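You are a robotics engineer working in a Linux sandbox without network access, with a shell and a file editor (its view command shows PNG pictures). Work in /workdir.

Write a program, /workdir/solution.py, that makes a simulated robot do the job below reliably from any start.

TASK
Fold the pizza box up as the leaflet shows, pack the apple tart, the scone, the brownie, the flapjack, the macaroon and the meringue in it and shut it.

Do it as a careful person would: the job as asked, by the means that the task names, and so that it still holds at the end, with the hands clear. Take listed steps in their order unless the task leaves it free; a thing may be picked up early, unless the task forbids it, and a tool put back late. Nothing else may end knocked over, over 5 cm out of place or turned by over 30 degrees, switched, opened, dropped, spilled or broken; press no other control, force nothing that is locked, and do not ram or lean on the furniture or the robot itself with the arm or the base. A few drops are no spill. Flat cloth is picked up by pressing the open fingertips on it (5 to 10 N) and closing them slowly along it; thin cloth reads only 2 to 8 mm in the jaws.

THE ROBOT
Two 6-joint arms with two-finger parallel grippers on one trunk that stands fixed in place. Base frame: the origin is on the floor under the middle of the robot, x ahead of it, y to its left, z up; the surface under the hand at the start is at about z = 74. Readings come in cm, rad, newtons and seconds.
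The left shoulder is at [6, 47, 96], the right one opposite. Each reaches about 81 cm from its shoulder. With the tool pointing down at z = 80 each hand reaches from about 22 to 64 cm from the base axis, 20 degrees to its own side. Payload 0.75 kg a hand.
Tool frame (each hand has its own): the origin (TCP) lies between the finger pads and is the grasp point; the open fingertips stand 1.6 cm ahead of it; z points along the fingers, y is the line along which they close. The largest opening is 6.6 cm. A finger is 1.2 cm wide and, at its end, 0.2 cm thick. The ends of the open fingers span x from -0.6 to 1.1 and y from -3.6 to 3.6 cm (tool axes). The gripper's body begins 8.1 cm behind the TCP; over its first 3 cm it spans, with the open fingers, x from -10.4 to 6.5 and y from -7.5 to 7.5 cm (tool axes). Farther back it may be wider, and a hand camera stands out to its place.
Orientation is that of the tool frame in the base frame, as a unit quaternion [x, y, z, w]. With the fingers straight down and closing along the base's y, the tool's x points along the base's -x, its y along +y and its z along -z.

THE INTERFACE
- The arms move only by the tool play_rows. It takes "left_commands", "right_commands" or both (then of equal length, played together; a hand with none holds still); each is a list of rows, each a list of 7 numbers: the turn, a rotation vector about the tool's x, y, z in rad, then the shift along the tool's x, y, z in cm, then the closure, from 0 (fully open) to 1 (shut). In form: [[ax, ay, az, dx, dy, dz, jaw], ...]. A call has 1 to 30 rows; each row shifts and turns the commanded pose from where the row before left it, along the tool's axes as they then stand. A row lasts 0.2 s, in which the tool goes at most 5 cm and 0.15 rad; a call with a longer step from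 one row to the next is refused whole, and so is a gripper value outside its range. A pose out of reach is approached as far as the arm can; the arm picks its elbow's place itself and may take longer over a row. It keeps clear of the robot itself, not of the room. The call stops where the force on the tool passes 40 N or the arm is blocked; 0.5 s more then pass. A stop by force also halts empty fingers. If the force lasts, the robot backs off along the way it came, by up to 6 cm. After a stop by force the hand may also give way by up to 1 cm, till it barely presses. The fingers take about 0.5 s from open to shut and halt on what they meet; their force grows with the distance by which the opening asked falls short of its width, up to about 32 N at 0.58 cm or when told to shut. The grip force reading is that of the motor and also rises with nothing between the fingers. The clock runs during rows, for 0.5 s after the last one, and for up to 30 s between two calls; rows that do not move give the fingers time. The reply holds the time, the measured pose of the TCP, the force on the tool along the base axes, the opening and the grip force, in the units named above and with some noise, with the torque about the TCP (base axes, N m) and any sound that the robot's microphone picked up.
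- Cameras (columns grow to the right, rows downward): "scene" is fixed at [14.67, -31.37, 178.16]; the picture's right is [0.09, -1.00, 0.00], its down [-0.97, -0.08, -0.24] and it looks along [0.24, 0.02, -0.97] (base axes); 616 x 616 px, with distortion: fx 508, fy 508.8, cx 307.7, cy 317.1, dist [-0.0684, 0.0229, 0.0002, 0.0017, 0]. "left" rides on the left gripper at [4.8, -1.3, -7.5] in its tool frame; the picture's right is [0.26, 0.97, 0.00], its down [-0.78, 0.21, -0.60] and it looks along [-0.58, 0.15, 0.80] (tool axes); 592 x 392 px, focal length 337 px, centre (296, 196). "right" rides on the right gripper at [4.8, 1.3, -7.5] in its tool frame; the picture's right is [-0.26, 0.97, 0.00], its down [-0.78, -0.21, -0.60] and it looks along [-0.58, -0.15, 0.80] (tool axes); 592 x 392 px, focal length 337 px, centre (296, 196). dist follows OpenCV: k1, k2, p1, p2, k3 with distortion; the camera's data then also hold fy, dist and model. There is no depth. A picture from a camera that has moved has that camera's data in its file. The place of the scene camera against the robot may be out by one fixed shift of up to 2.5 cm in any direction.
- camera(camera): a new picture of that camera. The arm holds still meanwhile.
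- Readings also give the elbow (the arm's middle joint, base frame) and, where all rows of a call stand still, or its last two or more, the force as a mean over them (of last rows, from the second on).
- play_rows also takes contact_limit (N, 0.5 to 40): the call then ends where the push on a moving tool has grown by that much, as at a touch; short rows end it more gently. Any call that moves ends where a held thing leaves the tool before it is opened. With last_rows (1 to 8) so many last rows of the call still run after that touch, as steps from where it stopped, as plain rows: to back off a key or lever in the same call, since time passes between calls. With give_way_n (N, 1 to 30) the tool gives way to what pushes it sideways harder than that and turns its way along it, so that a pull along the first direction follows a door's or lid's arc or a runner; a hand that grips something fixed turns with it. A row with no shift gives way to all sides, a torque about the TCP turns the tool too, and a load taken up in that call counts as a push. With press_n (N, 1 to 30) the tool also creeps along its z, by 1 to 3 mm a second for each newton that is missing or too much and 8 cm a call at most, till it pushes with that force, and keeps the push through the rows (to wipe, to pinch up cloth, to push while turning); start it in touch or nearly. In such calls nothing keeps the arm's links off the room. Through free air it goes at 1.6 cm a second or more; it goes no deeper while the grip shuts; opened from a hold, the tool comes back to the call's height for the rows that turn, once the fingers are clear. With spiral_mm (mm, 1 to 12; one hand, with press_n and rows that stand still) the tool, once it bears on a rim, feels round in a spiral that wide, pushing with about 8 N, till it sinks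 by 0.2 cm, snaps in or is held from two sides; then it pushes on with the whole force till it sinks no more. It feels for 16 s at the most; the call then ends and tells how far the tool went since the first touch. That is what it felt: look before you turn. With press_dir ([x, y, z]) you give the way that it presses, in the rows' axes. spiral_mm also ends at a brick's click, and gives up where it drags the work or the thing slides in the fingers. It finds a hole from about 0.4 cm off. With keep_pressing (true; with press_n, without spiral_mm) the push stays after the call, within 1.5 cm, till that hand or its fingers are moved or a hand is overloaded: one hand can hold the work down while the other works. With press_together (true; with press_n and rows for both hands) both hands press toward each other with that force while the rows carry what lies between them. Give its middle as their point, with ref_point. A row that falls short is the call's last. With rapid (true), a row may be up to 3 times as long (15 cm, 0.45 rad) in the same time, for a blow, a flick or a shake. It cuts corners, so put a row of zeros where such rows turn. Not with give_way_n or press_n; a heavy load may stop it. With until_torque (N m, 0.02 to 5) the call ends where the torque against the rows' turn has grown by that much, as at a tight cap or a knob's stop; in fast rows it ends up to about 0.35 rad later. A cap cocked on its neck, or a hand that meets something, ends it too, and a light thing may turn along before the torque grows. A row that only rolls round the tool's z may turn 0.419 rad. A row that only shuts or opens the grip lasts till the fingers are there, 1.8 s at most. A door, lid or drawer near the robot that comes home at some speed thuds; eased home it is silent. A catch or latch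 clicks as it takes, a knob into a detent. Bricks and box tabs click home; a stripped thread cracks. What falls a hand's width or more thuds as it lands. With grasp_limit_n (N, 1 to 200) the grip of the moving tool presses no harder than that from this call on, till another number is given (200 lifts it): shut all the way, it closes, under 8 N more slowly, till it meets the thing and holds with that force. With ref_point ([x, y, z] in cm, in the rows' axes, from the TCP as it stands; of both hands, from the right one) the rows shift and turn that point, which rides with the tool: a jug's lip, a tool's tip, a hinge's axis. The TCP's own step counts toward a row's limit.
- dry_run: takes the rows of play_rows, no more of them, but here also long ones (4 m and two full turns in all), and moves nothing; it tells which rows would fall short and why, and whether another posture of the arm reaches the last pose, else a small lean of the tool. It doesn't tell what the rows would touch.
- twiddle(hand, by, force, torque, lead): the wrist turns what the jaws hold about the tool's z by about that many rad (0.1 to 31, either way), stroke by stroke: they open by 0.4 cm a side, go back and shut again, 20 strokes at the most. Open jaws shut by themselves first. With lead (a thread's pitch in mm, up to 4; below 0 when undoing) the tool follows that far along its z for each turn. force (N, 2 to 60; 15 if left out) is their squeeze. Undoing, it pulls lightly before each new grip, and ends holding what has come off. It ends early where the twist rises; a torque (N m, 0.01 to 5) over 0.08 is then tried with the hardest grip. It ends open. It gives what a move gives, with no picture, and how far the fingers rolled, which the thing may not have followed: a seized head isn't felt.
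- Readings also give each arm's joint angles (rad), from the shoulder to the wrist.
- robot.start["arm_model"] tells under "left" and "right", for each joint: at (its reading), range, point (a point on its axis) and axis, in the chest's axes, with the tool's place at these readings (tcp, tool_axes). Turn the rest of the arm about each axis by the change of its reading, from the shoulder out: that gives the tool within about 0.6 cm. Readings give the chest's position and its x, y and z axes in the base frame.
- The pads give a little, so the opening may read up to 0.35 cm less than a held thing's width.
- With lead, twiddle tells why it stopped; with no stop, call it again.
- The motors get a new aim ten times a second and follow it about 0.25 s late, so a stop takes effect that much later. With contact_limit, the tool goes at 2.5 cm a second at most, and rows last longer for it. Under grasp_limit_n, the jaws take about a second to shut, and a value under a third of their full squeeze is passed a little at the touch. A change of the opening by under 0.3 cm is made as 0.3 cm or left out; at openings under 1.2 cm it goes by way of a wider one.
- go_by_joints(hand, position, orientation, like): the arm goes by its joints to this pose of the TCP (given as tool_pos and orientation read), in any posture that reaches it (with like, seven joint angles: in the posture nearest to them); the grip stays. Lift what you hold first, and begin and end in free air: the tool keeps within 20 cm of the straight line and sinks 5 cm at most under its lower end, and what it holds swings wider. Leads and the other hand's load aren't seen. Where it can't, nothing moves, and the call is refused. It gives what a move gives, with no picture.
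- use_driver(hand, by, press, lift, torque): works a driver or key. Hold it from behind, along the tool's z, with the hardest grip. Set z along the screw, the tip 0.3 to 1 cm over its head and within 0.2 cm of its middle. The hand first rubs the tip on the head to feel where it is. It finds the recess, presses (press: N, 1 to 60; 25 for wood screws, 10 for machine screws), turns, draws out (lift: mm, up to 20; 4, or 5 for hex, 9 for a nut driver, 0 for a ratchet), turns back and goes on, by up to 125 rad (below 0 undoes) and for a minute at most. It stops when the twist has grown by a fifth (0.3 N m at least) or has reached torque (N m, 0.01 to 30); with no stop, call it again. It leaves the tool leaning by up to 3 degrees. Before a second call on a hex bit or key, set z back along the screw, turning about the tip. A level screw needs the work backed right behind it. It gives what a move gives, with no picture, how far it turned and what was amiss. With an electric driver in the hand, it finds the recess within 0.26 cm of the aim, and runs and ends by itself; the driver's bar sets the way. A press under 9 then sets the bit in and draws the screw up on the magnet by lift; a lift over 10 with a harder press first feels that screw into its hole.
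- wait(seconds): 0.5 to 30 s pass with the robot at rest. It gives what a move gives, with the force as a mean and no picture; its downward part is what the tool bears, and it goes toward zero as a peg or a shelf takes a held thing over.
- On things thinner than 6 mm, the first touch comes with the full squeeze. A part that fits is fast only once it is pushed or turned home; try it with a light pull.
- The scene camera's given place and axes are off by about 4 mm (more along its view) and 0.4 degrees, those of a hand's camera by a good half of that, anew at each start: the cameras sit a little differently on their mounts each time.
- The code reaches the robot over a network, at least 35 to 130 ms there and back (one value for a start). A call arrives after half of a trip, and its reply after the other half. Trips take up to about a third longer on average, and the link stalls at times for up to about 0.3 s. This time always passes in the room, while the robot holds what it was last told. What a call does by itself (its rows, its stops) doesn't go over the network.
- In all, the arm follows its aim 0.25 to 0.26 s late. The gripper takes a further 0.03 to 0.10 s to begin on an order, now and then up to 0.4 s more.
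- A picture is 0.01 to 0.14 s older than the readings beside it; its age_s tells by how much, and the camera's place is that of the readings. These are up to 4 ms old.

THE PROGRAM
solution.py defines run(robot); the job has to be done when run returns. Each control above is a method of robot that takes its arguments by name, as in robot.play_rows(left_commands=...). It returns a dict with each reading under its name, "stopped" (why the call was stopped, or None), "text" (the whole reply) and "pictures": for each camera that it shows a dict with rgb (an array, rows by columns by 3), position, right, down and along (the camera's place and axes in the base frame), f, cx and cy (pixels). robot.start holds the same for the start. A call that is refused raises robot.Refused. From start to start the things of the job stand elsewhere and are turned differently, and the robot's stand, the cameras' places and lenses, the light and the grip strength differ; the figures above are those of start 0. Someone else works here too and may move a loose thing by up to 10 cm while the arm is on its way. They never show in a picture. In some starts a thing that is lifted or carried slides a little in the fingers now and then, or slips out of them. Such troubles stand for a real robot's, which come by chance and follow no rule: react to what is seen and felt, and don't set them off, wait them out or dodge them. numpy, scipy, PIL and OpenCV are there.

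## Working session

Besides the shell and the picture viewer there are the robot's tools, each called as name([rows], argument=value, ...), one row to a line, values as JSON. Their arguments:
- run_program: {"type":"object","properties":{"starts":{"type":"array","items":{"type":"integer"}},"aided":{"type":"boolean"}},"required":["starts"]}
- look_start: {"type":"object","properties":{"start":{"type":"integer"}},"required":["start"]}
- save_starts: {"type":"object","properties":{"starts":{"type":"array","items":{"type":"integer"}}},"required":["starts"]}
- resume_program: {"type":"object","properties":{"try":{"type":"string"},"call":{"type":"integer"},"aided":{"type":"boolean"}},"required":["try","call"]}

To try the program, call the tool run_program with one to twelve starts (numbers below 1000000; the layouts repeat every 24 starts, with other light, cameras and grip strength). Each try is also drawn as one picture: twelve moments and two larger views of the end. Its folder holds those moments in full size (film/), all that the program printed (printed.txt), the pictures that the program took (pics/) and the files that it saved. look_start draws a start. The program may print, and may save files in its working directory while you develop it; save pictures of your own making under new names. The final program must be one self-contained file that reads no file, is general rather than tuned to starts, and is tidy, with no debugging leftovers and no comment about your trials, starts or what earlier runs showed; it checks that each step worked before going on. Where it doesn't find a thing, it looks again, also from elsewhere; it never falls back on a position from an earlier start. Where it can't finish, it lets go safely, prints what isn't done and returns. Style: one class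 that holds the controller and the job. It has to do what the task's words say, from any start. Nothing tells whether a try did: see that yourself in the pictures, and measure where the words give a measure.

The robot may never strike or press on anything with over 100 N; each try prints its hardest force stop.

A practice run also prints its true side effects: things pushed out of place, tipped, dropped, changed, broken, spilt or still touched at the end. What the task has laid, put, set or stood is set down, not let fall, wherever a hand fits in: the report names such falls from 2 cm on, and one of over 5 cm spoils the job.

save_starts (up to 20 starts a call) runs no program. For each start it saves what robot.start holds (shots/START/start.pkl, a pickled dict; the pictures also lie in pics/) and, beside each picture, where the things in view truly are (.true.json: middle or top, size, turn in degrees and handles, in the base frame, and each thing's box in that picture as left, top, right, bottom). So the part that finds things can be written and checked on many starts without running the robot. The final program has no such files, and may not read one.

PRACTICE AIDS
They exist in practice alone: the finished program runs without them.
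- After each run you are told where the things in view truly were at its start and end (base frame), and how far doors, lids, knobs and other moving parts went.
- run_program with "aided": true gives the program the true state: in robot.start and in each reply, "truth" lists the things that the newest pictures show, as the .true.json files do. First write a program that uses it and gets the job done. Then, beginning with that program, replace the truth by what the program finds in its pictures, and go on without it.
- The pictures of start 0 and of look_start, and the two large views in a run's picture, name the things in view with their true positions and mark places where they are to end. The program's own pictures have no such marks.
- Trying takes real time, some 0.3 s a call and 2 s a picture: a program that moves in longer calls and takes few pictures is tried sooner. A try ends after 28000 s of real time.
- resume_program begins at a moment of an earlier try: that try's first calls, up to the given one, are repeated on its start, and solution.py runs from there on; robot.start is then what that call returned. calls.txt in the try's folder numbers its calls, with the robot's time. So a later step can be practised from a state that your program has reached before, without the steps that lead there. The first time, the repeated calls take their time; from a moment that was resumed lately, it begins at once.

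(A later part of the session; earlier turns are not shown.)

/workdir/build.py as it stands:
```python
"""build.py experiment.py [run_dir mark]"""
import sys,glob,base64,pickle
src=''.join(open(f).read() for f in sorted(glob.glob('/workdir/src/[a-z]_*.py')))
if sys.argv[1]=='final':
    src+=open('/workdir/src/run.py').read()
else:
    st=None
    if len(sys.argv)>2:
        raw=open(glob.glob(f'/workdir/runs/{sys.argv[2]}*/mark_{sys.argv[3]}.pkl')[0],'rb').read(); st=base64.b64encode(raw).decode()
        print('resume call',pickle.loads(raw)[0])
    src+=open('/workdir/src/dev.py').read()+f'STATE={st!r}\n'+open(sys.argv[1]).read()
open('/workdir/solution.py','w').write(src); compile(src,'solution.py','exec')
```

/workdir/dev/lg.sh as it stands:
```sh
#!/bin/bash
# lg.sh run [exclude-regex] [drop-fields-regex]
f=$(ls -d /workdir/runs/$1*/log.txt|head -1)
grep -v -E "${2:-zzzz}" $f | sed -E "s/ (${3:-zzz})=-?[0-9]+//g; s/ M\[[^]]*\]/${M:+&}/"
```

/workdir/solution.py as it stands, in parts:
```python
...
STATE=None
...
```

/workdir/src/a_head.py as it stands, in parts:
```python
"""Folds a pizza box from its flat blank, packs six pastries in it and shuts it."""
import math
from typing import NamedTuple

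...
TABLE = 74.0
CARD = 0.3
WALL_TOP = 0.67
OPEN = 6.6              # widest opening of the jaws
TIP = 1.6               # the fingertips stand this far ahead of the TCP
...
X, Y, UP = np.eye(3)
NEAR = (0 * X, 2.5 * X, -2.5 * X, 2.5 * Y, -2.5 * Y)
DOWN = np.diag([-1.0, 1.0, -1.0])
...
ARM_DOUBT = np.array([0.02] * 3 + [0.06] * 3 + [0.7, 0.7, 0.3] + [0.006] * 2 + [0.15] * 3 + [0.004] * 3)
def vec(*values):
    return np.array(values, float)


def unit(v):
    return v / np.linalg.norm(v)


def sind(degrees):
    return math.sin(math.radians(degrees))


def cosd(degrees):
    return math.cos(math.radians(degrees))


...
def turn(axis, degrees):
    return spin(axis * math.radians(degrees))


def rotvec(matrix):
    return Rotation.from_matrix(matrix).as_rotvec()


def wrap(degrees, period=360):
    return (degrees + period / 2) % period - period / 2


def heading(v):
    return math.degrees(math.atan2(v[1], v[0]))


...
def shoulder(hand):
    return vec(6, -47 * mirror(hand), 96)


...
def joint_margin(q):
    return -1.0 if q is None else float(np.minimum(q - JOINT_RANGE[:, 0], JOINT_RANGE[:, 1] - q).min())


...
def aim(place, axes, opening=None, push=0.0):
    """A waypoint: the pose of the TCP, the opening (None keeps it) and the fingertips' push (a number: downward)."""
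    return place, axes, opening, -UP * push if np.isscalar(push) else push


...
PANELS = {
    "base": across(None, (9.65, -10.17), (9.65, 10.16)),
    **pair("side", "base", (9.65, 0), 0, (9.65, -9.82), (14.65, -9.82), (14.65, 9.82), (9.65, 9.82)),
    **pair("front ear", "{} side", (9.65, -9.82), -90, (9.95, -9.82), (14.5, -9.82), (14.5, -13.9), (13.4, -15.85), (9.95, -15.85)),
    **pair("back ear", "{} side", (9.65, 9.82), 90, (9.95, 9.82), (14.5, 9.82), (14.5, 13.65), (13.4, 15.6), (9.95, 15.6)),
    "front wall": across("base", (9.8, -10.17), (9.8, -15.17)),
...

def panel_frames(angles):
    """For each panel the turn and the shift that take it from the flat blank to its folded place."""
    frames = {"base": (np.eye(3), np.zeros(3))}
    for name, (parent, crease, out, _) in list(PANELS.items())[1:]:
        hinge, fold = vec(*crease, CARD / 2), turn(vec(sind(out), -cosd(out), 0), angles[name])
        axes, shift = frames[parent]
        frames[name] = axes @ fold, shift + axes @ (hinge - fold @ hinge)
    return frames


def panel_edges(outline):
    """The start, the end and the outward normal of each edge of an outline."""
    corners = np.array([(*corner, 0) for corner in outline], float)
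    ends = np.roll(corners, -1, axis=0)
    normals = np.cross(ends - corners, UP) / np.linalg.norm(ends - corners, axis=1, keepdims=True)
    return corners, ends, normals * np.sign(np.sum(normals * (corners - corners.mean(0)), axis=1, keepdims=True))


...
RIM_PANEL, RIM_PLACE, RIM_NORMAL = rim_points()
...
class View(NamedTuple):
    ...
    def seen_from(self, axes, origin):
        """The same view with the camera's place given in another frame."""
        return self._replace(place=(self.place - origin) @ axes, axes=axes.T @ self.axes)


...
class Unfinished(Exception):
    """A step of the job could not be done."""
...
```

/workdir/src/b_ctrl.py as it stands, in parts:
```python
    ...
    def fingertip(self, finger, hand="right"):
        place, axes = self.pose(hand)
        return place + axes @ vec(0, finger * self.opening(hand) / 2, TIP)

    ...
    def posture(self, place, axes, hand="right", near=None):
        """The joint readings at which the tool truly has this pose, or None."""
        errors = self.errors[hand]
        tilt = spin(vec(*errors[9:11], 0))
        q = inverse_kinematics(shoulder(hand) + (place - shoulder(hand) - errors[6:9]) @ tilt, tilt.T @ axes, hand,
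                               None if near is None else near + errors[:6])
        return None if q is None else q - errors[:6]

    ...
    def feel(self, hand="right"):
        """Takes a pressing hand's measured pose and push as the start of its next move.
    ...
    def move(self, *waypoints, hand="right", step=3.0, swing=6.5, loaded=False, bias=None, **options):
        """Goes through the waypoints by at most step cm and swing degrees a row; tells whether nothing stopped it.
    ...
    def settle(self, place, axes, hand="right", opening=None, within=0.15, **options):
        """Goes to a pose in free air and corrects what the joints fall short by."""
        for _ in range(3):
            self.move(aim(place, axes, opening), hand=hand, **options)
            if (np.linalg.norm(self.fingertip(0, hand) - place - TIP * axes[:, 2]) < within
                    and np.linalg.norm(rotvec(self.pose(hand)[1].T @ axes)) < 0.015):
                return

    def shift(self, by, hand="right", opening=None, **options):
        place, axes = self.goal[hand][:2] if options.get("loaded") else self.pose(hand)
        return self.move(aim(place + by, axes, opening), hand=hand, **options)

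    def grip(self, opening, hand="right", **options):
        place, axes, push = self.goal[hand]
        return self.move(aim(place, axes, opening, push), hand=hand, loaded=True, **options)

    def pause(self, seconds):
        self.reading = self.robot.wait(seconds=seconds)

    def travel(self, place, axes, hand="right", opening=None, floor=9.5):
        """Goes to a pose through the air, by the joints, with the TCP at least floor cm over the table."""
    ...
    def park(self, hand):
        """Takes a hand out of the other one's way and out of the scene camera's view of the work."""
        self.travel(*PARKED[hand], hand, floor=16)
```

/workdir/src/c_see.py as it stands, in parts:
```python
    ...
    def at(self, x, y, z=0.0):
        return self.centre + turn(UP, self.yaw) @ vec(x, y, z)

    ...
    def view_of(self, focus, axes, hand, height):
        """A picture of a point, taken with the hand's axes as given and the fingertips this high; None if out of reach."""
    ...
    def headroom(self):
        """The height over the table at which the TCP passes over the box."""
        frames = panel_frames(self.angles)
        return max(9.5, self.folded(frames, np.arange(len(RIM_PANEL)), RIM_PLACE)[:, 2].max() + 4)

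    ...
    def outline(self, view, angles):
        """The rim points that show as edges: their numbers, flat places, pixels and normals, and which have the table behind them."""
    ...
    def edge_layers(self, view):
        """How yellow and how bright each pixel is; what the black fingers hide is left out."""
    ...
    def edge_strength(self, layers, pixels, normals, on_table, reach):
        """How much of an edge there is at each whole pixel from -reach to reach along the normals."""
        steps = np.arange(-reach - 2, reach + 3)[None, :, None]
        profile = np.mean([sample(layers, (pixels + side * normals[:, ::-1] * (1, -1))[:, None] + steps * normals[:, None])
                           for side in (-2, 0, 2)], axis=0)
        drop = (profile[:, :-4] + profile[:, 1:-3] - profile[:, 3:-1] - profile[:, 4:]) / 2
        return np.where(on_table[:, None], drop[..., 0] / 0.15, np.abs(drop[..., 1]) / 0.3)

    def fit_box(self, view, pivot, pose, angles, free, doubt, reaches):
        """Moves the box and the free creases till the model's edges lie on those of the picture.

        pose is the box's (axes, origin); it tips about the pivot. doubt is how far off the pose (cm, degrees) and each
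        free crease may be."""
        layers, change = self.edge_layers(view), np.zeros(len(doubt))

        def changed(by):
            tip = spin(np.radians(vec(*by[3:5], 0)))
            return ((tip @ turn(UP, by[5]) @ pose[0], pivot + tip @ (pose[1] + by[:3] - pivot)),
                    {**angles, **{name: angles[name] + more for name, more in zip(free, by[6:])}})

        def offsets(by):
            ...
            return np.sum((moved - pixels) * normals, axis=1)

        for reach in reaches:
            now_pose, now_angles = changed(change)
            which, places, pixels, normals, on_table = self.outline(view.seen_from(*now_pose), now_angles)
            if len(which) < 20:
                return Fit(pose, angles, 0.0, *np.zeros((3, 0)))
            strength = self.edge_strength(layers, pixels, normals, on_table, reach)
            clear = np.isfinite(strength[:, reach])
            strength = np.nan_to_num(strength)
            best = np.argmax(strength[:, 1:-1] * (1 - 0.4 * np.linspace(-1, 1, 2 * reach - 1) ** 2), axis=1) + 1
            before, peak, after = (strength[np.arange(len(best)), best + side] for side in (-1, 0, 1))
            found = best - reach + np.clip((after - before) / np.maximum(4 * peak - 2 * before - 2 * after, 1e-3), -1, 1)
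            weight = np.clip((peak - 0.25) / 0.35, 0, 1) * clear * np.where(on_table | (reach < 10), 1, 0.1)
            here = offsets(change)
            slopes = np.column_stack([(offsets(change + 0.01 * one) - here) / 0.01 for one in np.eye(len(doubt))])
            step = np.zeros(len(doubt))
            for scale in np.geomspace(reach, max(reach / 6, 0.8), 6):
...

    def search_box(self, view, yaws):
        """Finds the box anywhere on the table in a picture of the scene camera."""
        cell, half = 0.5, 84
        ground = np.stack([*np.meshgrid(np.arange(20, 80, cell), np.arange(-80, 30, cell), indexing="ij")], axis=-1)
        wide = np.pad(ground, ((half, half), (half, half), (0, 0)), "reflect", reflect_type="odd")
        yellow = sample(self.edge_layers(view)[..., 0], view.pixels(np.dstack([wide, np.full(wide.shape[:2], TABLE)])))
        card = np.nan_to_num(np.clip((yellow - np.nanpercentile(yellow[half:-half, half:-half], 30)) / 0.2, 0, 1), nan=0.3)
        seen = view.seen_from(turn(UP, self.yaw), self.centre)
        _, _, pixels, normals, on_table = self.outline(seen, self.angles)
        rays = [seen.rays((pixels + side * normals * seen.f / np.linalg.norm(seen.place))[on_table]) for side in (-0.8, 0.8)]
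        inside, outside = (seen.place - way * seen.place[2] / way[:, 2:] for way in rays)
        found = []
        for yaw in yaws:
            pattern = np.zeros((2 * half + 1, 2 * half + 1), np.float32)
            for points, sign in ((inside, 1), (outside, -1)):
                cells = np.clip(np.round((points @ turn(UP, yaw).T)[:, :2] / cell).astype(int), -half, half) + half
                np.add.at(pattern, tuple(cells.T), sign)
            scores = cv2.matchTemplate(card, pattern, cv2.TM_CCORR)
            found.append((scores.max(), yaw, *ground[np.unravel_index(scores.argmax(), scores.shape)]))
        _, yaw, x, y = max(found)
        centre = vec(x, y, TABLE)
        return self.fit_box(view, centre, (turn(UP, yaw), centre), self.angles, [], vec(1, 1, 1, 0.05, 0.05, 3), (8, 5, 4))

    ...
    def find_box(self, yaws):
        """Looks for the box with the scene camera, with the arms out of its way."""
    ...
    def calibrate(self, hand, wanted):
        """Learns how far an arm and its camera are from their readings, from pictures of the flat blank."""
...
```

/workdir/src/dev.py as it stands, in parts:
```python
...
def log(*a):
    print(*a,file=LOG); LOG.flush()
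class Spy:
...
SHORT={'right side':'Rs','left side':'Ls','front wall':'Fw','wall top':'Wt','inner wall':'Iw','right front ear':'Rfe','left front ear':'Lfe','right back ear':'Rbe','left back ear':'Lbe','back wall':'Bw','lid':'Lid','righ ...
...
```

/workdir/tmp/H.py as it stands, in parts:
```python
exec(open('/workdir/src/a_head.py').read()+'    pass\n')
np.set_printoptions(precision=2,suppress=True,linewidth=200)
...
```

```bash
cd /workdir; for r in 063 064; do echo "### $r"; sed -n '/^STATE=/,$p' runs/$r*/solution.py | tail -n +2;  dev/lg.sh $r "level|slid|touch:|rolled|pinch|^[0-9]+ (down|fold)" "Fw|Wt|Iw|Lfe|Rfe" | cut -c1-150 | head -60; done; ls -d runs/06[5-9]* runs/07*
```

```text
### 063
def run(robot):
    d=make(robot); d.observe()
    d.carry('right side',89,42,-42,180); d.observe(); d.mark('placed')
    for n in ('right back ear','left back ear'):
        d.observe(); log('--',n); d.fold_ear(n,0,140,hold=3)
    d.mark('backears')
    for n in ('right lid wing',):
        stand(d,n,target=93,most=160,lean=45); d.mark('wing1')
    survey(d)
442 astride: op 4.00/0 F[1 -1 2] [-2. 4. 2.2][2. 4. 2.1] box 41.0,-57.1,185.4 Rs=89 Ls=89
443 gripped: op 0.20/32 F[1 -1 2] [-0.1 3.9 2.1][0.1 3.9 2.1] box 40.9,-57.1,185.7 Rs=89 Ls=89
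444 carried: op 0.17/32 F[0 0 -1] [-0.1 3.8 2.3][0.1 3.8 2.3] box 41.9,-42.1,181.6 z74.3 t0 Rs=90 Ls=89
445 off: op 3.98/0 F[0 -1 -2] [-1.9 3.8 7.2][2.1 3.7 7.1] box 41.9,-42.1,181.6 Rs=90 Ls=89
-- right back ear
448 astride: op 2.97/0 F[0 -1 2] [1.4 3.3 2.4][-1.5 3.3 2.4] box 41.9,-42.1,181.6 Rs=90 Ls=89
449 gripped: op 0.20/32 F[2 0 2] [-0. 3.3 2.3][-0.2 3.3 2.3] box 41.8,-42.1,181.5 Rs=90 Ls=89
450 ear 37: op 0.20/33 F[-4 1 2] [-1.9 2.7 2.4][-2. 2.5 2.4] box 41.7,-42.1,182.3 Rs=90 Rbe=37 Ls=89
451 ear 73: op 0.20/32 F[-3 1 1] [-3.1 1. 2.3][-3.1 0.8 2.3] box 41.7,-42.0,182.1 Rs=91 Rbe=74 Ls=89
452 ear 110: op 0.20/32 F[3 0 -2] [-3.1 -1. 2.4][-3. -1.2 2.4] box 41.8,-42.0,182.8 Rs=91 Rbe=110 Ls=89
453 ear 140: op 0.20/32 F[3 1 -1] [-2.4 -2.1 2.5][-2.2 -2.3 2.5] box 41.0,-41.0,187.8 z74.3 t1 Rs=91 Rbe=135 Ls=89
455 back: op 0.20/32 F[-4 1 4] [-3.2 0.7 2.2][-3.3 0.5 2.2] box 40.7,-41.1,187.2 Rs=91 Rbe=81 Ls=89
456 off: op 2.49/0 F[-2 0 -2] [-3.2 1.9 6.6][-3.6 -0.5 6.6] box 40.7,-41.1,187.4 Rs=91 Rbe=77 Ls=89
-- left back ear
458 astride: op 3.00/0 F[0 -1 2] [-1.5 3.3 2.3][1.5 3.3 2.3] box 40.7,-41.1,187.4 Rs=91 Rbe=77 Ls=89
459 gripped: op 0.20/33 F[0 0 2] [-0.2 3.3 2.2][-0. 3.3 2.2] box 40.6,-41.1,187.2 Rs=91 Rbe=77 Ls=89
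460 ear 37: op 0.17/32 F[4 0 -2] [1.6 2.8 2.3][1.8 2.7 2.3] box 40.7,-41.0,186.8 Rs=91 Rbe=77 Ls=89 Lbe=34
461 ear 73: op 0.20/32 F[3 0 -2] [3. 1.2 2.3][3.1 1. 2.3] box 40.8,-41.0,187.2 Rs=91 Rbe=77 Ls=89 Lbe=71
462 ear 110: op 0.20/32 F[4 -1 0] [3.1 -0.9 2.3][3.1 -1.1 2.3] box 40.8,-41.0,187.0 Rs=91 Rbe=77 Ls=90 Lbe=108
463 ear 140: op 0.20/32 F[-4 0 2] [2.3 -2.4 2.5][2.2 -2.5 2.5] box 41.0,-40.9,187.1 z74.3 t1 Rs=91 Rbe=77 Ls=90 Lbe=137
465 back: op 0.20/32 F[-3 1 -1] [3.2 0.5 2.4][3.2 0.3 2.4] box 40.8,-40.6,186.4 z74.4 t1 Rs=91 Rbe=77 Ls=90 Lbe=84
466 off: op 2.49/0 F[0 0 -3] [3. 1.7 6.5][3.3 -0.8 6.5] box 40.9,-40.7,186.5 Rs=91 Rbe=77 Ls=89 Lbe=78
-- right lid wing 0.1
490 off: op 6.61/0 F[0 -1 -3] [-0.8 -1.1 2.9][5.8 -1. 3.6] box 40.9,-40.6,186.1 Rs=91 Rbe=77 Rw=13 Lbe=78
-- right lid wing 13.0
513 off: op 6.61/0 F[-1 0 -2] [-0.1 -1. 3.6][6.5 -1. 4.3] box 40.9,-40.5,186.3 Rs=91 Rbe=77 Rw=38 Lbe=78
-- right lid wing 37.8
526 off: op 6.58/0 F[-1 0 -3] [-0.7 -0.5 5. ][5.8 -0.6 5.3] box 40.9,-40.3,187.2 Rs=91 Rbe=77 Rw=74 Lbe=78
-- right lid wing 73.5
540 off: op 6.47/0 F[-1 0 -3] [-3.9 -0.6 4.9][2.6 -0.6 5.1] box 40.7,-40.3,186.7 Rs=91 Rbe=77 Rw=91 Lbe=78
-- right lid wing 90.9
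554 off: op 6.47/0 F[-1 1 -2] [-3.5 -0.8 4.9][3. -0.7 5.1] box 40.6,-40.3,186.6 Rs=91 Rbe=77 Rw=91 Lbe=78
-- right lid wing 91.1
568 off: op 6.50/0 F[0 1 -3] [-3.9 -0.5 4.9][2.6 -0.4 5. ] box 40.4,-40.2,186.1 Rs=91 Rbe=77 Rw=93 Lbe=78
-- right lid wing 93.1
### 064
def run(robot):
    d=make(robot); d.observe()
    stand(d,'left lid wing',target=88,most=162,lean=45); d.mark('wing2')
    stand(d,'lid flap',target=88,most=162,lean=45); d.mark('flap')
    survey(d)
-- left lid wing 0.5
604 off: op 6.61/0 F[0 0 -3] [2.5 0.5 2.8][-4.1 0.4 3.3] box 40.1,-40.1,185.5 Rbe=77 Rw=93 Ls=89 Lbe=78 Lw=36
-- left lid wing 36.1
618 off: op 6.61/0 F[2 0 -3] [3.5 0.3 4.7][-3.1 0.3 4.4] box 39.8,-40.1,185.2 Rbe=77 Rw=93 Ls=89 Lbe=78 Lw=86
-- left lid wing 86.4
632 off: op 6.47/0 F[0 0 -3] [5.2 -0.1 4.9][-1.2 -0.1 4.5] box 39.5,-40.0,184.9 Rbe=77 Rw=93 Ls=89 Lbe=78 Lw=94
-- left lid wing 93.5
-- lid flap 0.2
663 off: op 6.61/0 F[-1 1 -2] [0.7 4.5 3.3][0.6 -2.1 3. ] box 39.3,-39.7,185.0 Rbe=77 Rw=93 Fl=33 Lbe=78 Lw=94
-- lid flap 32.8
678 off: op 6.58/0 F[0 0 -2] [0. 5.1 5.4][0.1 -1.5 5.3] box 39.3,-39.2,185.0 Rbe=77 Rw=93 Fl=38 Lbe=78 Lw=94
-- lid flap 37.7
692 off: op 6.58/0 F[0 0 -3] [0.6 3.5 4.4][0.7 -3. 4.6] box 39.1,-38.7,185.0 Rbe=77 Rw=93 Fl=89 Lbe=78 Lw=94
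-- lid flap 89.1
runs/065_start9
runs/066_start9
runs/067_start9
runs/068_start9
runs/069_start9
runs/070_start9
runs/071_start9
runs/072_start9
runs/073_start9
runs/074_start9
runs/075_start9
runs/076_start9
runs/077_start9
runs/078_start14
runs/078_start21
runs/078_start5
```

```bash
cd /workdir; python3 - <<'EOF'
s=open('src/c_see.py').read()
s=s.replace('''    def fit_box(self, view, pivot, pose, angles, free, doubt, reaches):''','''    def fit_box(self, view, pivot, pose, angles, free, doubt, reaches, unknown=()):''')
s=s.replace('''        free crease may be."""''','''        free crease may be. Panels that hang on an unknown crease are left out."""''')
s=s.replace('''            clear = np.isfinite(strength[:, reach])
''','''            clear = np.isfinite(strength[:, reach]) & ~hanging_on(unknown)[RIM_PANEL[which]]
''')
s=s.replace('''    def search_box(self''','''    def agreement(self, view, layers, angles):
        """How well the picture bears out the edges that the box would show with these crease angles."""
        _, _, pixels, normals, on_table = self.outline(view, angles)
        strength = self.edge_strength(layers, pixels, normals, on_table, 3) * (1 - np.linspace(-0.7, 0.7, 7) ** 2)
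        return float(np.nansum(np.clip(strength.max(axis=1), 0, 0.8) - 0.3))

    def read_box(self, view, focus, free):
        """The box's pose, and the angles of the free creases within their ranges, from a picture of a hand's camera."""
        doubt, layers, angles = vec(1.5, 1.5, 0.08, 0.15, 0.15, 4), self.edge_layers(view), dict(self.angles)
        fits = []
        for off in NEAR:
            pose = turn(UP, self.yaw), self.centre + off
            pose = self.fit_box(view, focus, pose, angles, [], doubt, (40, 24, 12, 6, 4), free).pose
            seen = view.seen_from(*pose)
            for name, (least, most) in [*free.items()] * min(len(free), 2):
                angles[name] = max(np.arange(least, most + 1, 3.0),
                                   key=lambda angle: self.agreement(seen, layers, {**angles, name: angle}))
            loose = np.concatenate([np.minimum(doubt, (0.4, 0.4, 1, 1, 1, 1)), np.full(len(free), 5.0)])
            fits.append(self.fit_box(view, focus, pose, angles, list(free), loose, (6, 4, 4)))
            if fits[-1].quality > 0.7:
                break
        return max(fits, key=lambda fit: fit.quality)

    def look(self, x, y, facing, free=(), hand="right", height=17):
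        """Measures the box anew, looking at its point (x, y) along the heading facing (in its own frame) or from elsewhere."""
        missed = 0
        for lean, more, higher in itertools.product((0, 15, 30), (0, 180, 45, -45, 90, -90), (0, 6)):
            focus, ahead = self.at(x, y), turn(UP, self.yaw + facing + more) @ X
            axes = turn(np.cross(unit(focus - shoulder(hand)), UP), lean) @ turn(UP, heading(ahead)) @ DOWN
            view = self.view_of(focus - 4 * ahead, axes, hand, height + higher)
            if view is None:
                continue
            fit = self.read_box(view, focus, dict(free))
            if self.accept(view, fit, focus, free):
                return self.adopt(fit)
            missed += 1
            if missed > 7:
                break
            if missed % 3 == 1:
                self.find_box(self.yaw + np.arange(-45, 46, 3))
        raise Unfinished("the box could not be made out")

    def accept(self, view, fit, focus, free):
        return fit.quality > 0.55

    def search_box(self''')
open('src/c_see.py','w').write(s)
s=open('src/a_head.py').read()
s=s.replace('import math\n','import itertools\nimport math\n')
s=s.replace('''def panel_edges(''','''def hanging_on(creases):
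    """For each panel, whether it moves with one of these creases."""
    moves = {None: False}
    for name, panel in PANELS.items():
        moves[name] = name in creases or moves[panel.parent]
    return np.array([moves[name] for name in PANELS])


def panel_edges(''')
open('src/a_head.py','w').write(s)
EOF
cat > src/d_fold.py <<'EOF'

    # ---------------------------------------------------------------- moves that fold card

    def crease(self, name):
        """A point of a panel's crease on the table, the way out along the flat panel, and the panel's width."""
        (x, y), out, width = PANELS[name].crease, PANELS[name].out, PANELS[name].width
        self.origin = vec(x, y, 0)
        return self.at(x, y), turn(UP, self.yaw + out) @ X, width

    def stance(self, hinge, out, least, most):
        """The hand's axes across a crease that keep the joints off their limits while it rolls from least to most.

        Also tells which finger is the outer one, how far the tip's corner hangs down and how far the roll can go."""
        axis, best = np.cross(out, UP), None
        for lean, outer in itertools.product((0, 8, -8, 16, -16, 24, -24), (1, -1)):
            axes = turn(out, lean) @ np.column_stack([np.cross(UP, outer * out), outer * out, -UP])
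            q, worst, reached = None, 0.25, least
            for roll in np.linspace(least, most, 16):
                rolled = turn(axis, roll) @ axes
                q = self.posture(hinge + 2 * rolled[:, 1] * outer - 0.5 * rolled[:, 2], rolled, near=q)
                if joint_margin(q) < 0.1:
                    break
                worst, reached = min(worst, joint_margin(q), abs(q[4]) - 0.08), roll
            score = reached / 50 + worst - abs(lean) * 1e-3
            if best is None or score > best[0]:
                best = score, axes, outer, max(0.6 * axes[2, 0], -1.1 * axes[2, 0]), reached
        return best[1:]

    def finger_aim(self, tip, axes, finger, opening, push=0.0, closing=None):
        """The waypoint that puts one fingertip (or with 0 their middle) at tip."""
        return aim(tip - axes @ vec(0, finger * opening / 2, TIP), axes, opening if closing is None else closing, push)

    def persist(self, *waypoints, hand="right", **options):
        """A loaded move that goes on where it is cut short only because the card has shifted in the jaws."""
        for _ in range(4):
            if self.move(*waypoints, hand=hand, loaded=True, **options):
                return True
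            if "left the tool" not in (self.reading["stopped"] or ""):
                break
            place, axes = self.pose(hand)
            gaps = [np.linalg.norm(w[0] - place) + 5 * np.linalg.norm(rotvec(axes.T @ w[1])) for w in waypoints]
            waypoints = waypoints[int(np.argmin(gaps)):]
        return False

    def pivot(self, out, finger, push, roll=0.0, opening=None, closing=None, slide=0.0, gain=0.7, rate=2.5, **options):
        """Rolls the hand and changes its opening about a fingertip that presses with the given push.

        With closing the jaws are told to close without the hand making up for it."""
        bias, now, tip = self.feel(), self.opening(), self.fingertip(finger)
        _, axes, felt = self.goal["right"]
        to = now if opening is None else opening
        count, way = math.ceil(max(abs(roll) / rate, abs(to - now) / 0.4, 1)), []
        for part in np.arange(1, count + 1) / count:
            goal = self.finger_aim(tip + out * slide * part, turn(np.cross(out, UP), roll * part) @ axes, finger,
                                   now + (to - now) * part, felt + (push - felt) * gain * min(1, 2 * part))
            way.append(aim(*goal[:2], closing if opening is None else goal[2], goal[3]))
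        return self.move(*way, way[-1], way[-1], loaded=True, bias=bias, swing=8, **options)

    def bearing(self, out):
        """Where the table's push on the fingertips acts: from -0.5 at the inner tip to 0.5 at the outer one."""
        force, moment = self.force(), np.array(self.reading["right_moment"])
        return (100 * moment @ np.cross(out, UP) - TIP * force @ out) / max(force[2], 5.0) / self.opening()

    def prise(self, name, angle, width=None, most=48, narrowest=2.5):
        """Raises a flat or low panel: one fingertip pins the card behind the crease, the other lifts the panel's edge."""
        hinge, out, own_width = self.crease(name)
        axes, outer, heel, most = self.stance(hinge, out, -8, most)
        width = width or own_width
        reach = width * cosd(angle)
        wide, axes = min(OPEN, reach + 1.9), turn(np.cross(out, UP), -7) @ axes

        def grasp(fold):
            press, pinch = np.interp(fold, (16, 40, 70), (28, 21, 16)), np.interp(fold + angle, (14, 24, 36, 56), (19, 15, 10, 6))
            return -press * (UP + 0.42 * out), float(pinch)

        above = self.finger_aim(hinge + out * (reach + 0.7) + UP * (heel + 0.8), axes, outer, wide)
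        self.travel(above[0] + UP * (1 + width * sind(angle)), axes, opening=wide, floor=self.headroom())
        self.settle(*above[:2])
        self.shift(-0.7 * UP, step=0.5)
        for _ in range(4):
            if self.force()[2] > 2.5:
                break
            self.pivot(out, outer, -5 * UP, gain=1)
        self.tell('touch')
        self.pivot(out, outer, -3 * UP - 2.5 * out, slide=-1.0, gain=1)
        self.tell('slid')
        push, pinch = grasp(angle)
        self.pivot(out, outer, push, gain=0.85, roll=1.5)
        for _ in range(14):
            self.tell(f'level {math.degrees(math.asin(outer*self.pose()[1][2,1])):.1f} b {self.bearing(out):.2f}')
            if self.bearing(out) < 0.25:
                break
            self.pivot(out, outer, push, roll=0.7)
        self.pivot(out, -outer, push, closing=reach - 0.3, grasp_limit_n=7)
        self.pivot(out, -outer, push, closing=self.opening() - 0.8, grasp_limit_n=pinch)
        self.tell(f'pinch b {self.bearing(out):.2f}')
        rolled = -2
        while rolled < most - 1 and (self.reading["right_gripper_force"] > 2.5 or angle > 18) and self.opening() > narrowest:
            roll = min(np.interp(rolled + angle, (0, 8, 25), (1.5, 3, 6)), most - rolled)
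            rolled += roll
            push, pinch = grasp(angle + 1.25 * rolled)
            self.pivot(out, -outer, push, roll=roll, closing=self.opening() - 0.8, grasp_limit_n=pinch)
            self.tell(f'rolled {rolled:.0f}')
        self.pivot(out, -outer, -8 * UP, closing=min(OPEN, self.opening() + 0.8))
        self.pivot(out, -outer, -8 * UP, roll=min(0, 6 - rolled), opening=OPEN, rate=7, grasp_limit_n=200)
        self.shift(0.4 * out + UP * (2.5 + width * sind(angle + 20)), step=1.5)
        self.tell('off')

    def pin(self, hinge, out, inset, stance, over):
        """Comes down astride a crease and presses the inner fingertip on the card that far behind it."""
        axes, outer, heel, _ = stance
        tip = hinge - inset * out + UP * (CARD + heel)
        above = self.finger_aim(tip + UP * (over + 0.8), axes, -outer, OPEN)
        self.travel(above[0] + UP, axes, opening=OPEN, floor=self.headroom())
        self.settle(*above[:2])
        self.move(self.finger_aim(tip + 0.4 * UP, axes, -outer, OPEN), self.finger_aim(tip, axes, -outer, OPEN, 5), step=0.8)
        self.pivot(out, -outer, -18 * UP - 3 * out, gain=0.9)

    def fold_over(self, name, angle, to, lean):
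        """Folds a half-raised panel by closing the jaws on it, with one fingertip pinning the card behind its crease."""
        hinge, out, width = self.crease(name)
        stance = _, outer, _, lean = self.stance(hinge, out, -3, lean)
        inset = min(OPEN - 0.6 - max(width * cosd(angle), 0) - CARD / 2, width + 0.3)

        def gap(fold, roll):
            if fold < 90 + roll:
                return width * cosd(fold - roll) + CARD / 2 * (sind(fold - roll) - sind(roll)) + inset * cosd(roll)
            return (inset * sind(fold) + CARD / 2 * (1 + cosd(fold))) / sind(fold - roll)

        while width * cosd(to - lean) + inset * cosd(lean) < 0.45:
            to -= 1
        self.pin(hinge, out, inset, stance, width * sind(angle))
        self.tell(f'down inset {inset:.1f} to {to:.0f} lean {lean:.0f}')
        push, upright = -18 * UP - 3 * out, min(to, 90 + lean)
        for third in (1, 2, 3):
            self.pivot(out, -outer, push, roll=lean / 3, rate=5, grasp_limit_n=20,
                       opening=min(OPEN, gap(angle + (upright - angle) * third / 3, lean * third / 3)))
        self.pivot(out, -outer, push, opening=gap(to, lean) - 0.05)
        self.tell(f'fold {to:.0f}')
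        self.pause(2)
        self.pivot(out, -outer, push / 2, roll=-lean / 2, opening=min(OPEN, inset + 2.2), rate=7, grasp_limit_n=200)
        self.pivot(out, -outer, push / 3, roll=-lean / 2, opening=OPEN, rate=7)
        self.shift(UP * (width + 1.5), step=1.5)
        self.tell('off')

    def take_side(self, name, along):
        """Grips a standing side by its faces; returns the pose of the hand."""
        hinge, out, width = self.crease(name)
        hinge, angle = hinge + turn(UP, self.yaw) @ Y * along, self.angles[name]
        axes = self.stance(hinge, out, angle - 90, 0)[0]
        rolled = turn(np.cross(out, UP), angle - 90)
        above, astride = (self.finger_aim(hinge + rolled @ UP * radius, rolled @ axes, 0, 2.4) for radius in (width + 1, width - 2.1))
        self.travel(*above[:2], opening=2.4, floor=self.headroom())
        self.move(astride, step=1.5)
        self.tell('astride')
        self.grip(0, grasp_limit_n=200)
        self.tell('gripped')
        return astride[:2]

    def slide_box(self, name, x, y, yaw):
        """Slides the box to a place by one of its standing sides, turning it only once it is well on its way."""
        place, axes = self.take_side(name, along=4.0 if yaw == 180 else 0.5)
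        change, goal, way = wrap(yaw - self.yaw), vec(x, y, TABLE), []
        for shifted, turned in ((0.3, 0), (0.6, 0.15), (0.85, 0.45), (1, 0.75), (1, 1)):
            spun = turn(UP, change * turned)
            way.append(aim(self.centre + (goal - self.centre) * shifted + spun @ (place - self.centre), spun @ axes, 0))
        if self.opening() < 0.6:
            self.persist(*way, step=1.0, swing=2.5)
        self.tell('carried')
        now, now_axes = self.pose()
        spun = turn(UP, heading(now_axes[:, 1]) - heading(axes[:, 1]))
        self.centre = vec(*(now + spun @ (self.centre - place))[:2], TABLE)
        self.yaw += heading(spun[:, 0])
        self.move(*[aim(now, now_axes, 2.4)] * 2, aim(now + 5 * UP, now_axes), loaded=True, step=1.5)

    def swing_ear(self, name, to, push):
        """Takes an ear by its faces and swings it in about its upright crease, pressing the box down so that it stays."""
        side, end = (1 if "right" in name else -1), (1 if "back" in name else -1)
        self.origin = vec(9.65 * side, 9.82 * end, 0)
        box, lean, angle = turn(UP, self.yaw), self.angles[PANELS[name].parent], self.angles[name]
        up = box @ vec(side * cosd(lean), 0, sind(lean))
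        hinge, along = self.at(*np.multiply(PANELS[name].crease, 1), CARD / 2), box @ Y * end

        def holding(fold, opening, finger, height=2.9, force=0.0):
            reach = turn(up, fold * side * end) @ along
            axes = np.column_stack([finger * reach, np.cross(-up, finger * reach), -up])
            return self.finger_aim(hinge + reach * (4.2 - 0.25 * finger) + up * height, axes, 0, opening, force)

        def margin(finger):
            middle = self.posture(*holding((angle + to) / 2, 0, finger)[:2])
            return min(joint_margin(self.posture(*holding(fold, 0, finger)[:2], near=middle)) for fold in folds)

        folds, rest = np.linspace(angle, to, 24), 0.65 * (to - 14)
        finger = max((1, -1), key=margin)
        self.travel(*holding(angle, 3, finger, 6)[:2], opening=3, floor=self.headroom())
        self.move(holding(angle, 3, finger), step=1.5)
        self.tell('astride')
        self.grip(0, grasp_limit_n=200)
        self.tell('gripped')
        for chunk in np.array_split(folds[1:], 4):
            self.persist(*(holding(fold, 0, finger, force=np.interp(fold, (70, 120), (2, push))) for fold in chunk))
            self.tell(f'ear {chunk[-1]:.0f}')
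        self.pause(2)
        self.persist(*(holding(fold, 0, finger) for fold in np.linspace(to, rest, 10)[1:]))
        self.move(*[holding(rest, 2.5, finger)] * 2, holding(rest, 2.5, finger, 6.5), loaded=True, step=1.5)
        self.tell('off')

    def crease_wall_top(self):
        """Creases the narrow wall top: with the front wall pinned, the outer fingertip wedges the standing inner wall up."""
        hinge, out, _ = self.crease("wall top")
        stance = _, outer, _, _ = self.stance(hinge, out, -8, 22)
        slope = self.angles["wall top"] + self.angles["inner wall"]
        inset = min(OPEN - 1.2 - PANELS["inner wall"].width * cosd(slope), 1.9)
        self.pin(hinge, out, inset, stance, 0.7 + PANELS["inner wall"].width * sind(slope))
        self.tell(f'down inset {inset:.1f}')
        self.pivot(out, -outer, -20 * UP - 4 * out, roll=-1, opening=inset + 2.4, grasp_limit_n=12)
        self.pivot(out, -outer, -20 * UP - 4 * out, roll=-3, opening=inset + 1.0)
        push = -28 * (UP + 0.36 * out)
        for pinches in ((14, *[15] * 8, 16, 16, 16), (16, 18, 20, 20, 20, 20)):
            self.pivot(out, -outer, push, gain=0.9)
            for number, pinch in enumerate(pinches):
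                self.pivot(out, -outer, push, roll=2 * (number > 0), closing=self.opening() - 0.8, grasp_limit_n=pinch)
                self.tell(f'lift {pinch}')
                if self.opening() < inset + 0.1:
                    break
            self.pivot(out, -outer, -22 * UP - 2 * out, roll=-number, opening=inset + 1.5, grasp_limit_n=20)
            self.pivot(out, -outer, -22 * UP - 2 * out, roll=-number, opening=inset + 1.5)
            if pinches[0] < 16:
                self.pivot(out, -outer, push, opening=inset + 1.0, gain=0.9)
        self.pivot(out, -outer, -8 * UP, roll=4, opening=4.5, grasp_limit_n=200)
        self.shift(7 * UP, step=1.5)
        self.tell('off')

    def roll_in(self):
        """Rolls the inner wall down over the ears with one fingertip, while the other finger comes to back the front wall."""
        hinge, out, _ = self.crease("front wall")
        axes, outer, heel, _ = self.stance(hinge, out, -3, 3)
        wall, top, slope = np.cumsum([self.angles[name] for name in FRONT])

        def way(angle):
            return out * cosd(angle) + UP * sind(angle)

        def leading(inward, height, opening, push=0.0):
            return self.finger_aim(hinge - inward * out + UP * (height + heel), axes, -outer, opening, push)

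        touch = UP * CARD / 2 + 5.0 * way(wall) + WALL_TOP * way(top) + 3.9 * way(slope) + CARD / 2 * way(slope - 90)
        inward, height = -touch @ out, touch[2]
        above = leading(inward - 0.3, height + 1.3, OPEN)
        self.travel(above[0] + UP, axes, opening=OPEN, floor=self.headroom())
        self.settle(*above[:2])
        self.move(leading(inward, height, OPEN), step=0.5, grasp_limit_n=10)
        self.tell('on')
        for point in ((-0.3, 6.8, OPEN, 0), (1.4, 6.3, 6.0, 1), (3.0, 5.6, 5.4, 2), (3.8, 4.9, 5.0, 3), (3.9, 4.0, 4.4, 5), (3.7, 3.3, 3.9, 6),
                      (2.9, 2.35, 3.0, 3), (1.8, 1.7, 1.9, 1), (0.8, 1.4, 0.9, 0)):
            if point[0] > inward + 0.5 or point[1] < 5:
                self.persist(leading(*point), step=0.4)
                self.tell(f'lever {point}')
        self.grip(0, grasp_limit_n=25)
        self.tell('pinch')
        self.pivot(out, 0, -14 * UP, closing=0, grasp_limit_n=4)
        self.pivot(out, 0, -10 * UP, closing=0)
        self.tell('ease')
        self.grip(3.0, grasp_limit_n=200)
        self.shift(6 * UP)
        self.tell('off')

    def seat_front(self):
        """Presses on the wall top with both fingertips till the tabs are home in their slots."""
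        hinge, out, _ = self.crease("front wall")
        axes, _, heel, _ = self.stance(hinge, np.cross(UP, out), -3, 3)
        top = hinge - 0.4 * out + UP * (5.5 + heel) - 0.25 * axes[:, 0]
        above = self.finger_aim(top + UP, axes, 0, OPEN)
        self.travel(*above[:2], opening=OPEN, floor=self.headroom())
        self.settle(*above[:2])
        self.move(self.finger_aim(top, axes, 0, OPEN, 4), step=0.4)
        for force in (10, 18, 26, 31, 31):
            self.pivot(out, 0, -force * UP, gain=0.9)
            self.tell(f'press {force}')
        self.pivot(out, 0, -3 * UP, gain=1)
        self.shift(4 * UP)
        self.tell('off')

    # ---------------------------------------------------------------- the steps of the leaflet

    def look_along(self, name, free):
        """Looks along a crease, with the hand turned as it works there."""
        hinge, out, _ = self.crease(name)
        facing = heading(-self.stance(hinge, out, -8, 48)[0][:, 0]) - self.yaw
        self.look(*(turn(UP, -self.yaw) @ (hinge + 3 * out - self.centre))[:2], facing, free)

    def stand_up(self, name, least, fold, lean):
        """Creases a panel so far that it stays at an angle of least or more by itself."""
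        self.look_along(name, {})
        for _ in range(9):
            angle = self.angles[name]
            if angle >= least:
                return
            if angle < 33:
                self.prise(name, max(angle, 0))
            else:
                self.fold_over(name, angle, fold, lean)
                fold += 3 * (angle > 60)
            self.look_along(name, {name: (0, 120)})
        raise Unfinished(f"the {name} does not stay up")

    def move_box(self, side, x, y, yaw):
        for _ in range(4):
            if np.linalg.norm(self.centre[:2] - (x, y)) < 2 and abs(wrap(self.yaw - yaw)) < 4:
                return
            self.slide_box(side, x, y, yaw)
            self.look_along(side, {side: (60, 105)})
        raise Unfinished("the box could not be slid into reach")

    def fold_sides(self):
        first, second = SIDES if self.centre[0] > 43 else SIDES[::-1]
        self.stand_up(first, 78, 139, 40)
        self.move_box(first, 42, -46, 180)
        self.stand_up(second, 78, 139, 40)

    def fold_ears(self, end):
        for side in ("right", "left"):
            name = f"{side} {end} ear"
            x, y = PANELS[name].crease
            for attempt in range(5):
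                self.look(x, y, 180, {name: (0, 120), f"{side} side": (66, 100)})
                if self.angles[name] > 85 - 3 * attempt:
                    break
                self.swing_ear(name, 156 + 3 * attempt, 8 + 3 * attempt)
            else:
                raise Unfinished(f"the {name} does not stay folded")

    def fold_front(self):
        """Creases the inner wall, the wall top and the front wall in turn, then rolls them over the ears and seats the tabs."""
        self.look_along("inner wall", {})
        for _ in range(18):
            wall, top, inner = (self.angles[name] for name in FRONT)
            if wall > 82 and wall + top + inner > 255:
                clicks = self.clicks
                self.seat_front()
                if self.clicks > clicks:
                    self.angles.update(dict.fromkeys(FRONT, 90.0))
                    return
            elif wall > 33:
                self.roll_in()
            elif wall > 10 or top > 32:
                self.prise("front wall", max(wall, 0), width=5.5, narrowest=3.3)
            elif top + inner > 36:
                self.crease_wall_top()
            else:
                self.prise("inner wall", max(top + inner, 0))
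            self.look_along("front wall", {"front wall": (0, 96), "wall top": (0, 96), "inner wall": (0, 114)})
        raise Unfinished("the front wall is not locked")
EOF
python3 - <<'EOF'
s=open('/workdir/src/a_head.py').read()
s=s.replace('''def panel_frames(''','''SIDES, FRONT = ("right side", "left side"), ("front wall", "wall top", "inner wall")


def panel_frames(''').replace('''}


SIDES''','''}
SIDES''')
open('/workdir/src/a_head.py','w').write(s)
s=open('/workdir/src/dev.py').read()
a=s.index("SHORT=")
s=s[:a]+'''SHORT={'right side':'Rs','left side':'Ls','front wall':'Fw','wall top':'Wt','inner wall':'Iw','right front ear':'Rfe','left front ear':'Lfe','right back ear':'Rbe','left back ear':'Lbe','back wall':'Bw','lid':'Lid','right wing':'Rw','left wing':'Lw','flap':'Fl'}
def own(k): return k[10:].replace('lid ','')
class Dev(PizzaBoxJob):
    gauge=None; cheat=True; nlook=0; origin=np.zeros(3)
    def raw_box(s):
        T=s.robot.truth; b=T['pizza box']; c=vec(*b['centre'][:2],TABLE); yaw=b['yaw']
        P={'right side':(9.65,0),'left side':(-9.65,0),'front wall':(0,-10.17),'back wall':(0,10.16)}
        pr=[(vec(*P[k],0),vec(*T['pizza box '+k]['pivot'][:2],TABLE)) for k in P if 'pizza box '+k in s.robot.fresh]+[(vec(0,0,0),c)]
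        if len(pr)>2:
            a=np.array([p[0] for p in pr]); w=np.array([p[1] for p in pr]); a0,w0=a.mean(0),w.mean(0); a=a-a0; w=w-w0
            yaw=math.degrees(math.atan2((a[:,0]*w[:,1]-a[:,1]*w[:,0]).sum(),(a[:,:2]*w[:,:2]).sum())); c=w0-turn(UP,yaw)@a0
        return c,yaw
    def to_mine(s,p):
        if s.gauge is None: return p
        return s.gauge[0]+turn(UP,s.gauge[2])@(p-s.gauge[1])
    def true_box(s):
        c,yaw=s.raw_box(); return s.to_mine(c),yaw+(s.gauge[2] if s.gauge else 0)
    def set_gauge(s):
        if s.robot.truth:
            c,yaw=s.raw_box(); s.gauge=(s.centre.copy(),c,wrap(s.yaw-yaw)); log('gauge',s.centre-c,round(s.gauge[2],2))
    def true_angles(s):
        T=s.robot.truth; a={own(k):t['now'] for k,t in T.items() if 'now' in t and own(k) in SHORT}
        if 'pizza box lid' in s.robot.fresh and 'pizza box back wall' not in s.robot.fresh:
            c,yaw=s.raw_box(); p=turn(UP,-yaw)@(vec(*T['pizza box lid']['pivot'])-c); a['back wall']=math.degrees(math.atan2(p[2]-0.15,p[1]-10.16))
        return a
    def fresh(s): return {own(k) for k in s.robot.fresh}|({'back wall'} if 'pizza box lid' in s.robot.fresh else set())
    def keep(s,view,**kw):
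        s.nlook+=1
        img=cv2.imencode('.jpg',np.clip(np.exp(view.colours)-6+.5,0,255).astype(np.uint8),[cv2.IMWRITE_JPEG_QUALITY,97,cv2.IMWRITE_JPEG_SAMPLING_FACTOR,cv2.IMWRITE_JPEG_SAMPLING_FACTOR_444])[1]
        rec=dict(img=img,cam=tuple(view[1:]),before=(s.centre.copy(),s.yaw,dict(s.angles)),n=s.robot.n,**kw)
        if s.robot.truth: rec.update(box=s.true_box(),angles=s.true_angles(),fresh=s.fresh(),things={k:{**t,'centre':s.to_mine(vec(*t['centre']))} for k,t in s.robot.truth.items() if not k.startswith('pizza') and 'centre' in t})
        with open('looks.pkl','ab') as f: pickle.dump(rec,f)
    def accept(s,view,fit,focus,free):
        s.keep(view,focus=focus,free=dict(free),fit=(fit.pose,fit.angles,fit.quality))
        ok=super().accept(view,fit,focus,free); txt=''
        if s.robot.truth:
            c,yaw=s.true_box(); A=s.true_angles(); loc=turn(UP,-s.yaw)@(focus-s.centre); err=(fit.pose[1]+fit.pose[0]@loc-c-turn(UP,yaw)@loc)[:2]; dy=wrap(heading(fit.pose[0][:,0])-yaw)
            txt=f"err {err} {dy:.1f} "+' '.join(f"{SHORT[k]}={fit.angles[k]:.0f}/{A.get(k,0):.0f}{'' if k in s.fresh() else '?'}" for k in free)
            s._bad=np.linalg.norm(err)>0.5 or abs(dy)>1.5 or not ok
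        else: txt=f"box {fit.pose[1][0]:.1f},{fit.pose[1][1]:.1f},{heading(fit.pose[0][:,0])%360:.1f} "+' '.join(f"{SHORT[k]}={fit.angles[k]:.0f}" for k in free)
        log(f"{s.robot.n} LOOK{s.nlook} q {fit.quality:.2f} {txt}")
        s._looked=True
        return ok or (s.cheat and bool(s.robot.truth))
    def adopt(s,fit):
        super().adopt(fit)
        if s.cheat and s.robot.truth and getattr(s,'_looked',False):
            s.angles={**s.angles,**{k:v for k,v in s.true_angles().items() if k in s.fresh()}}
            if s._bad: s.centre,s.yaw=s.true_box()
        s._looked=False
    def tell(s,tag='',hand='right'):
        p,R=s.pose(hand); o=s.opening(hand); txt=''
        c,yaw=s.true_box() if s.robot.truth else (s.centre,s.yaw); B=turn(UP,yaw)
        tips=[B.T@(p+R@vec(0,k*o/2,TIP)-c)-s.origin for k in (-1,1)]
        txt=f"{np.round(tips[0],1)}{np.round(tips[1],1)}"
        if s.robot.truth:
            b=s.robot.truth['pizza box']
            txt+=f" box {c[0]:.1f},{c[1]:.1f},{yaw%360:.1f}"+(f" z{b['centre'][2]} t{b['tilt']}" if b['tilt'] or b['centre'][2]>74.2 else '')+' '+' '.join(f"{SHORT[k]}={v:.0f}" for k,v in s.true_angles().items() if abs(v)>1.5 and k in s.fresh())
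        r=s.reading
        log(re.sub(' +',' ',f"{s.robot.n} {tag}: op {o:.2f}/{r[hand+'_gripper_force']:.0f} F{np.round(s.force(hand)).astype(int)} M{np.round(r[hand+'_moment'],1)} {txt}").replace('[ ','['))
    def mark(s,name):
        s.pause(0.5)
        st={k:v for k,v in s.__dict__.items() if k not in ('robot','reading') and not k.startswith('_')}
        st['mount']={h:tuple(m[1:]) for h,m in s.mount.items()}
        pickle.dump((s.robot.n,st,s.robot.truth),open(f'mark_{name}.pkl','wb')); log(f'== mark {name} at call {s.robot.n}, t={s.reading["time"]}')
def traced(name):
    f=getattr(PizzaBoxJob,name)
    def g(s,*a,**k):
        log('--',name,*[round(x,1) if isinstance(x,float) else x for x in a]); return f(s,*a,**k)
    setattr(Dev,name,g)
for _n in ('prise','fold_over','slide_box','swing_ear','crease_wall_top','roll_in','seat_front','find_box'): traced(_n)
def make(robot):
    if not STATE: return Dev(Spy(robot,0))
    n,st,truth=pickle.loads(base64.b64decode(STATE)); spy=Spy(robot,n); spy.truth={**truth,**spy.truth}
    d=Dev.__new__(Dev); d.robot=spy; d.reading=robot.start; d.__dict__.update(st); d.mount={h:View(None,*m) for h,m in st['mount'].items()}; return d
def begin(d):
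    d.find_box(np.arange(0,360,3)); d.calibrate('right',8); d.set_gauge(); log('errors',np.round(d.errors['right']/ARM_DOUBT,1))
'''
open('/workdir/src/dev.py','w').write(s)
EOF
cat > tmp/e.py <<'EOF'
def run(robot):
    d=make(robot)
    try:
        begin(d); d.mark('cal')
        d.fold_sides(); d.mark('sides')
        d.fold_ears('front'); d.mark('ears')
        d.fold_front(); d.mark('front')
        d.move_box('right side',42,-42,180)
        d.fold_ears('back'); d.mark('backears')
        for n in ('right wing','left wing'): d.stand_up(n,90,157,45)
        d.stand_up('flap',62,122,35); d.mark('flap')
    except Unfinished as e: log('UNFINISHED',e); print(e)
    d.park('right'); d.robot.camera(camera='scene'); log('time',d.reading['time'])
EOF
python3 build.py tmp/e.py
```

```text
(no output)
```

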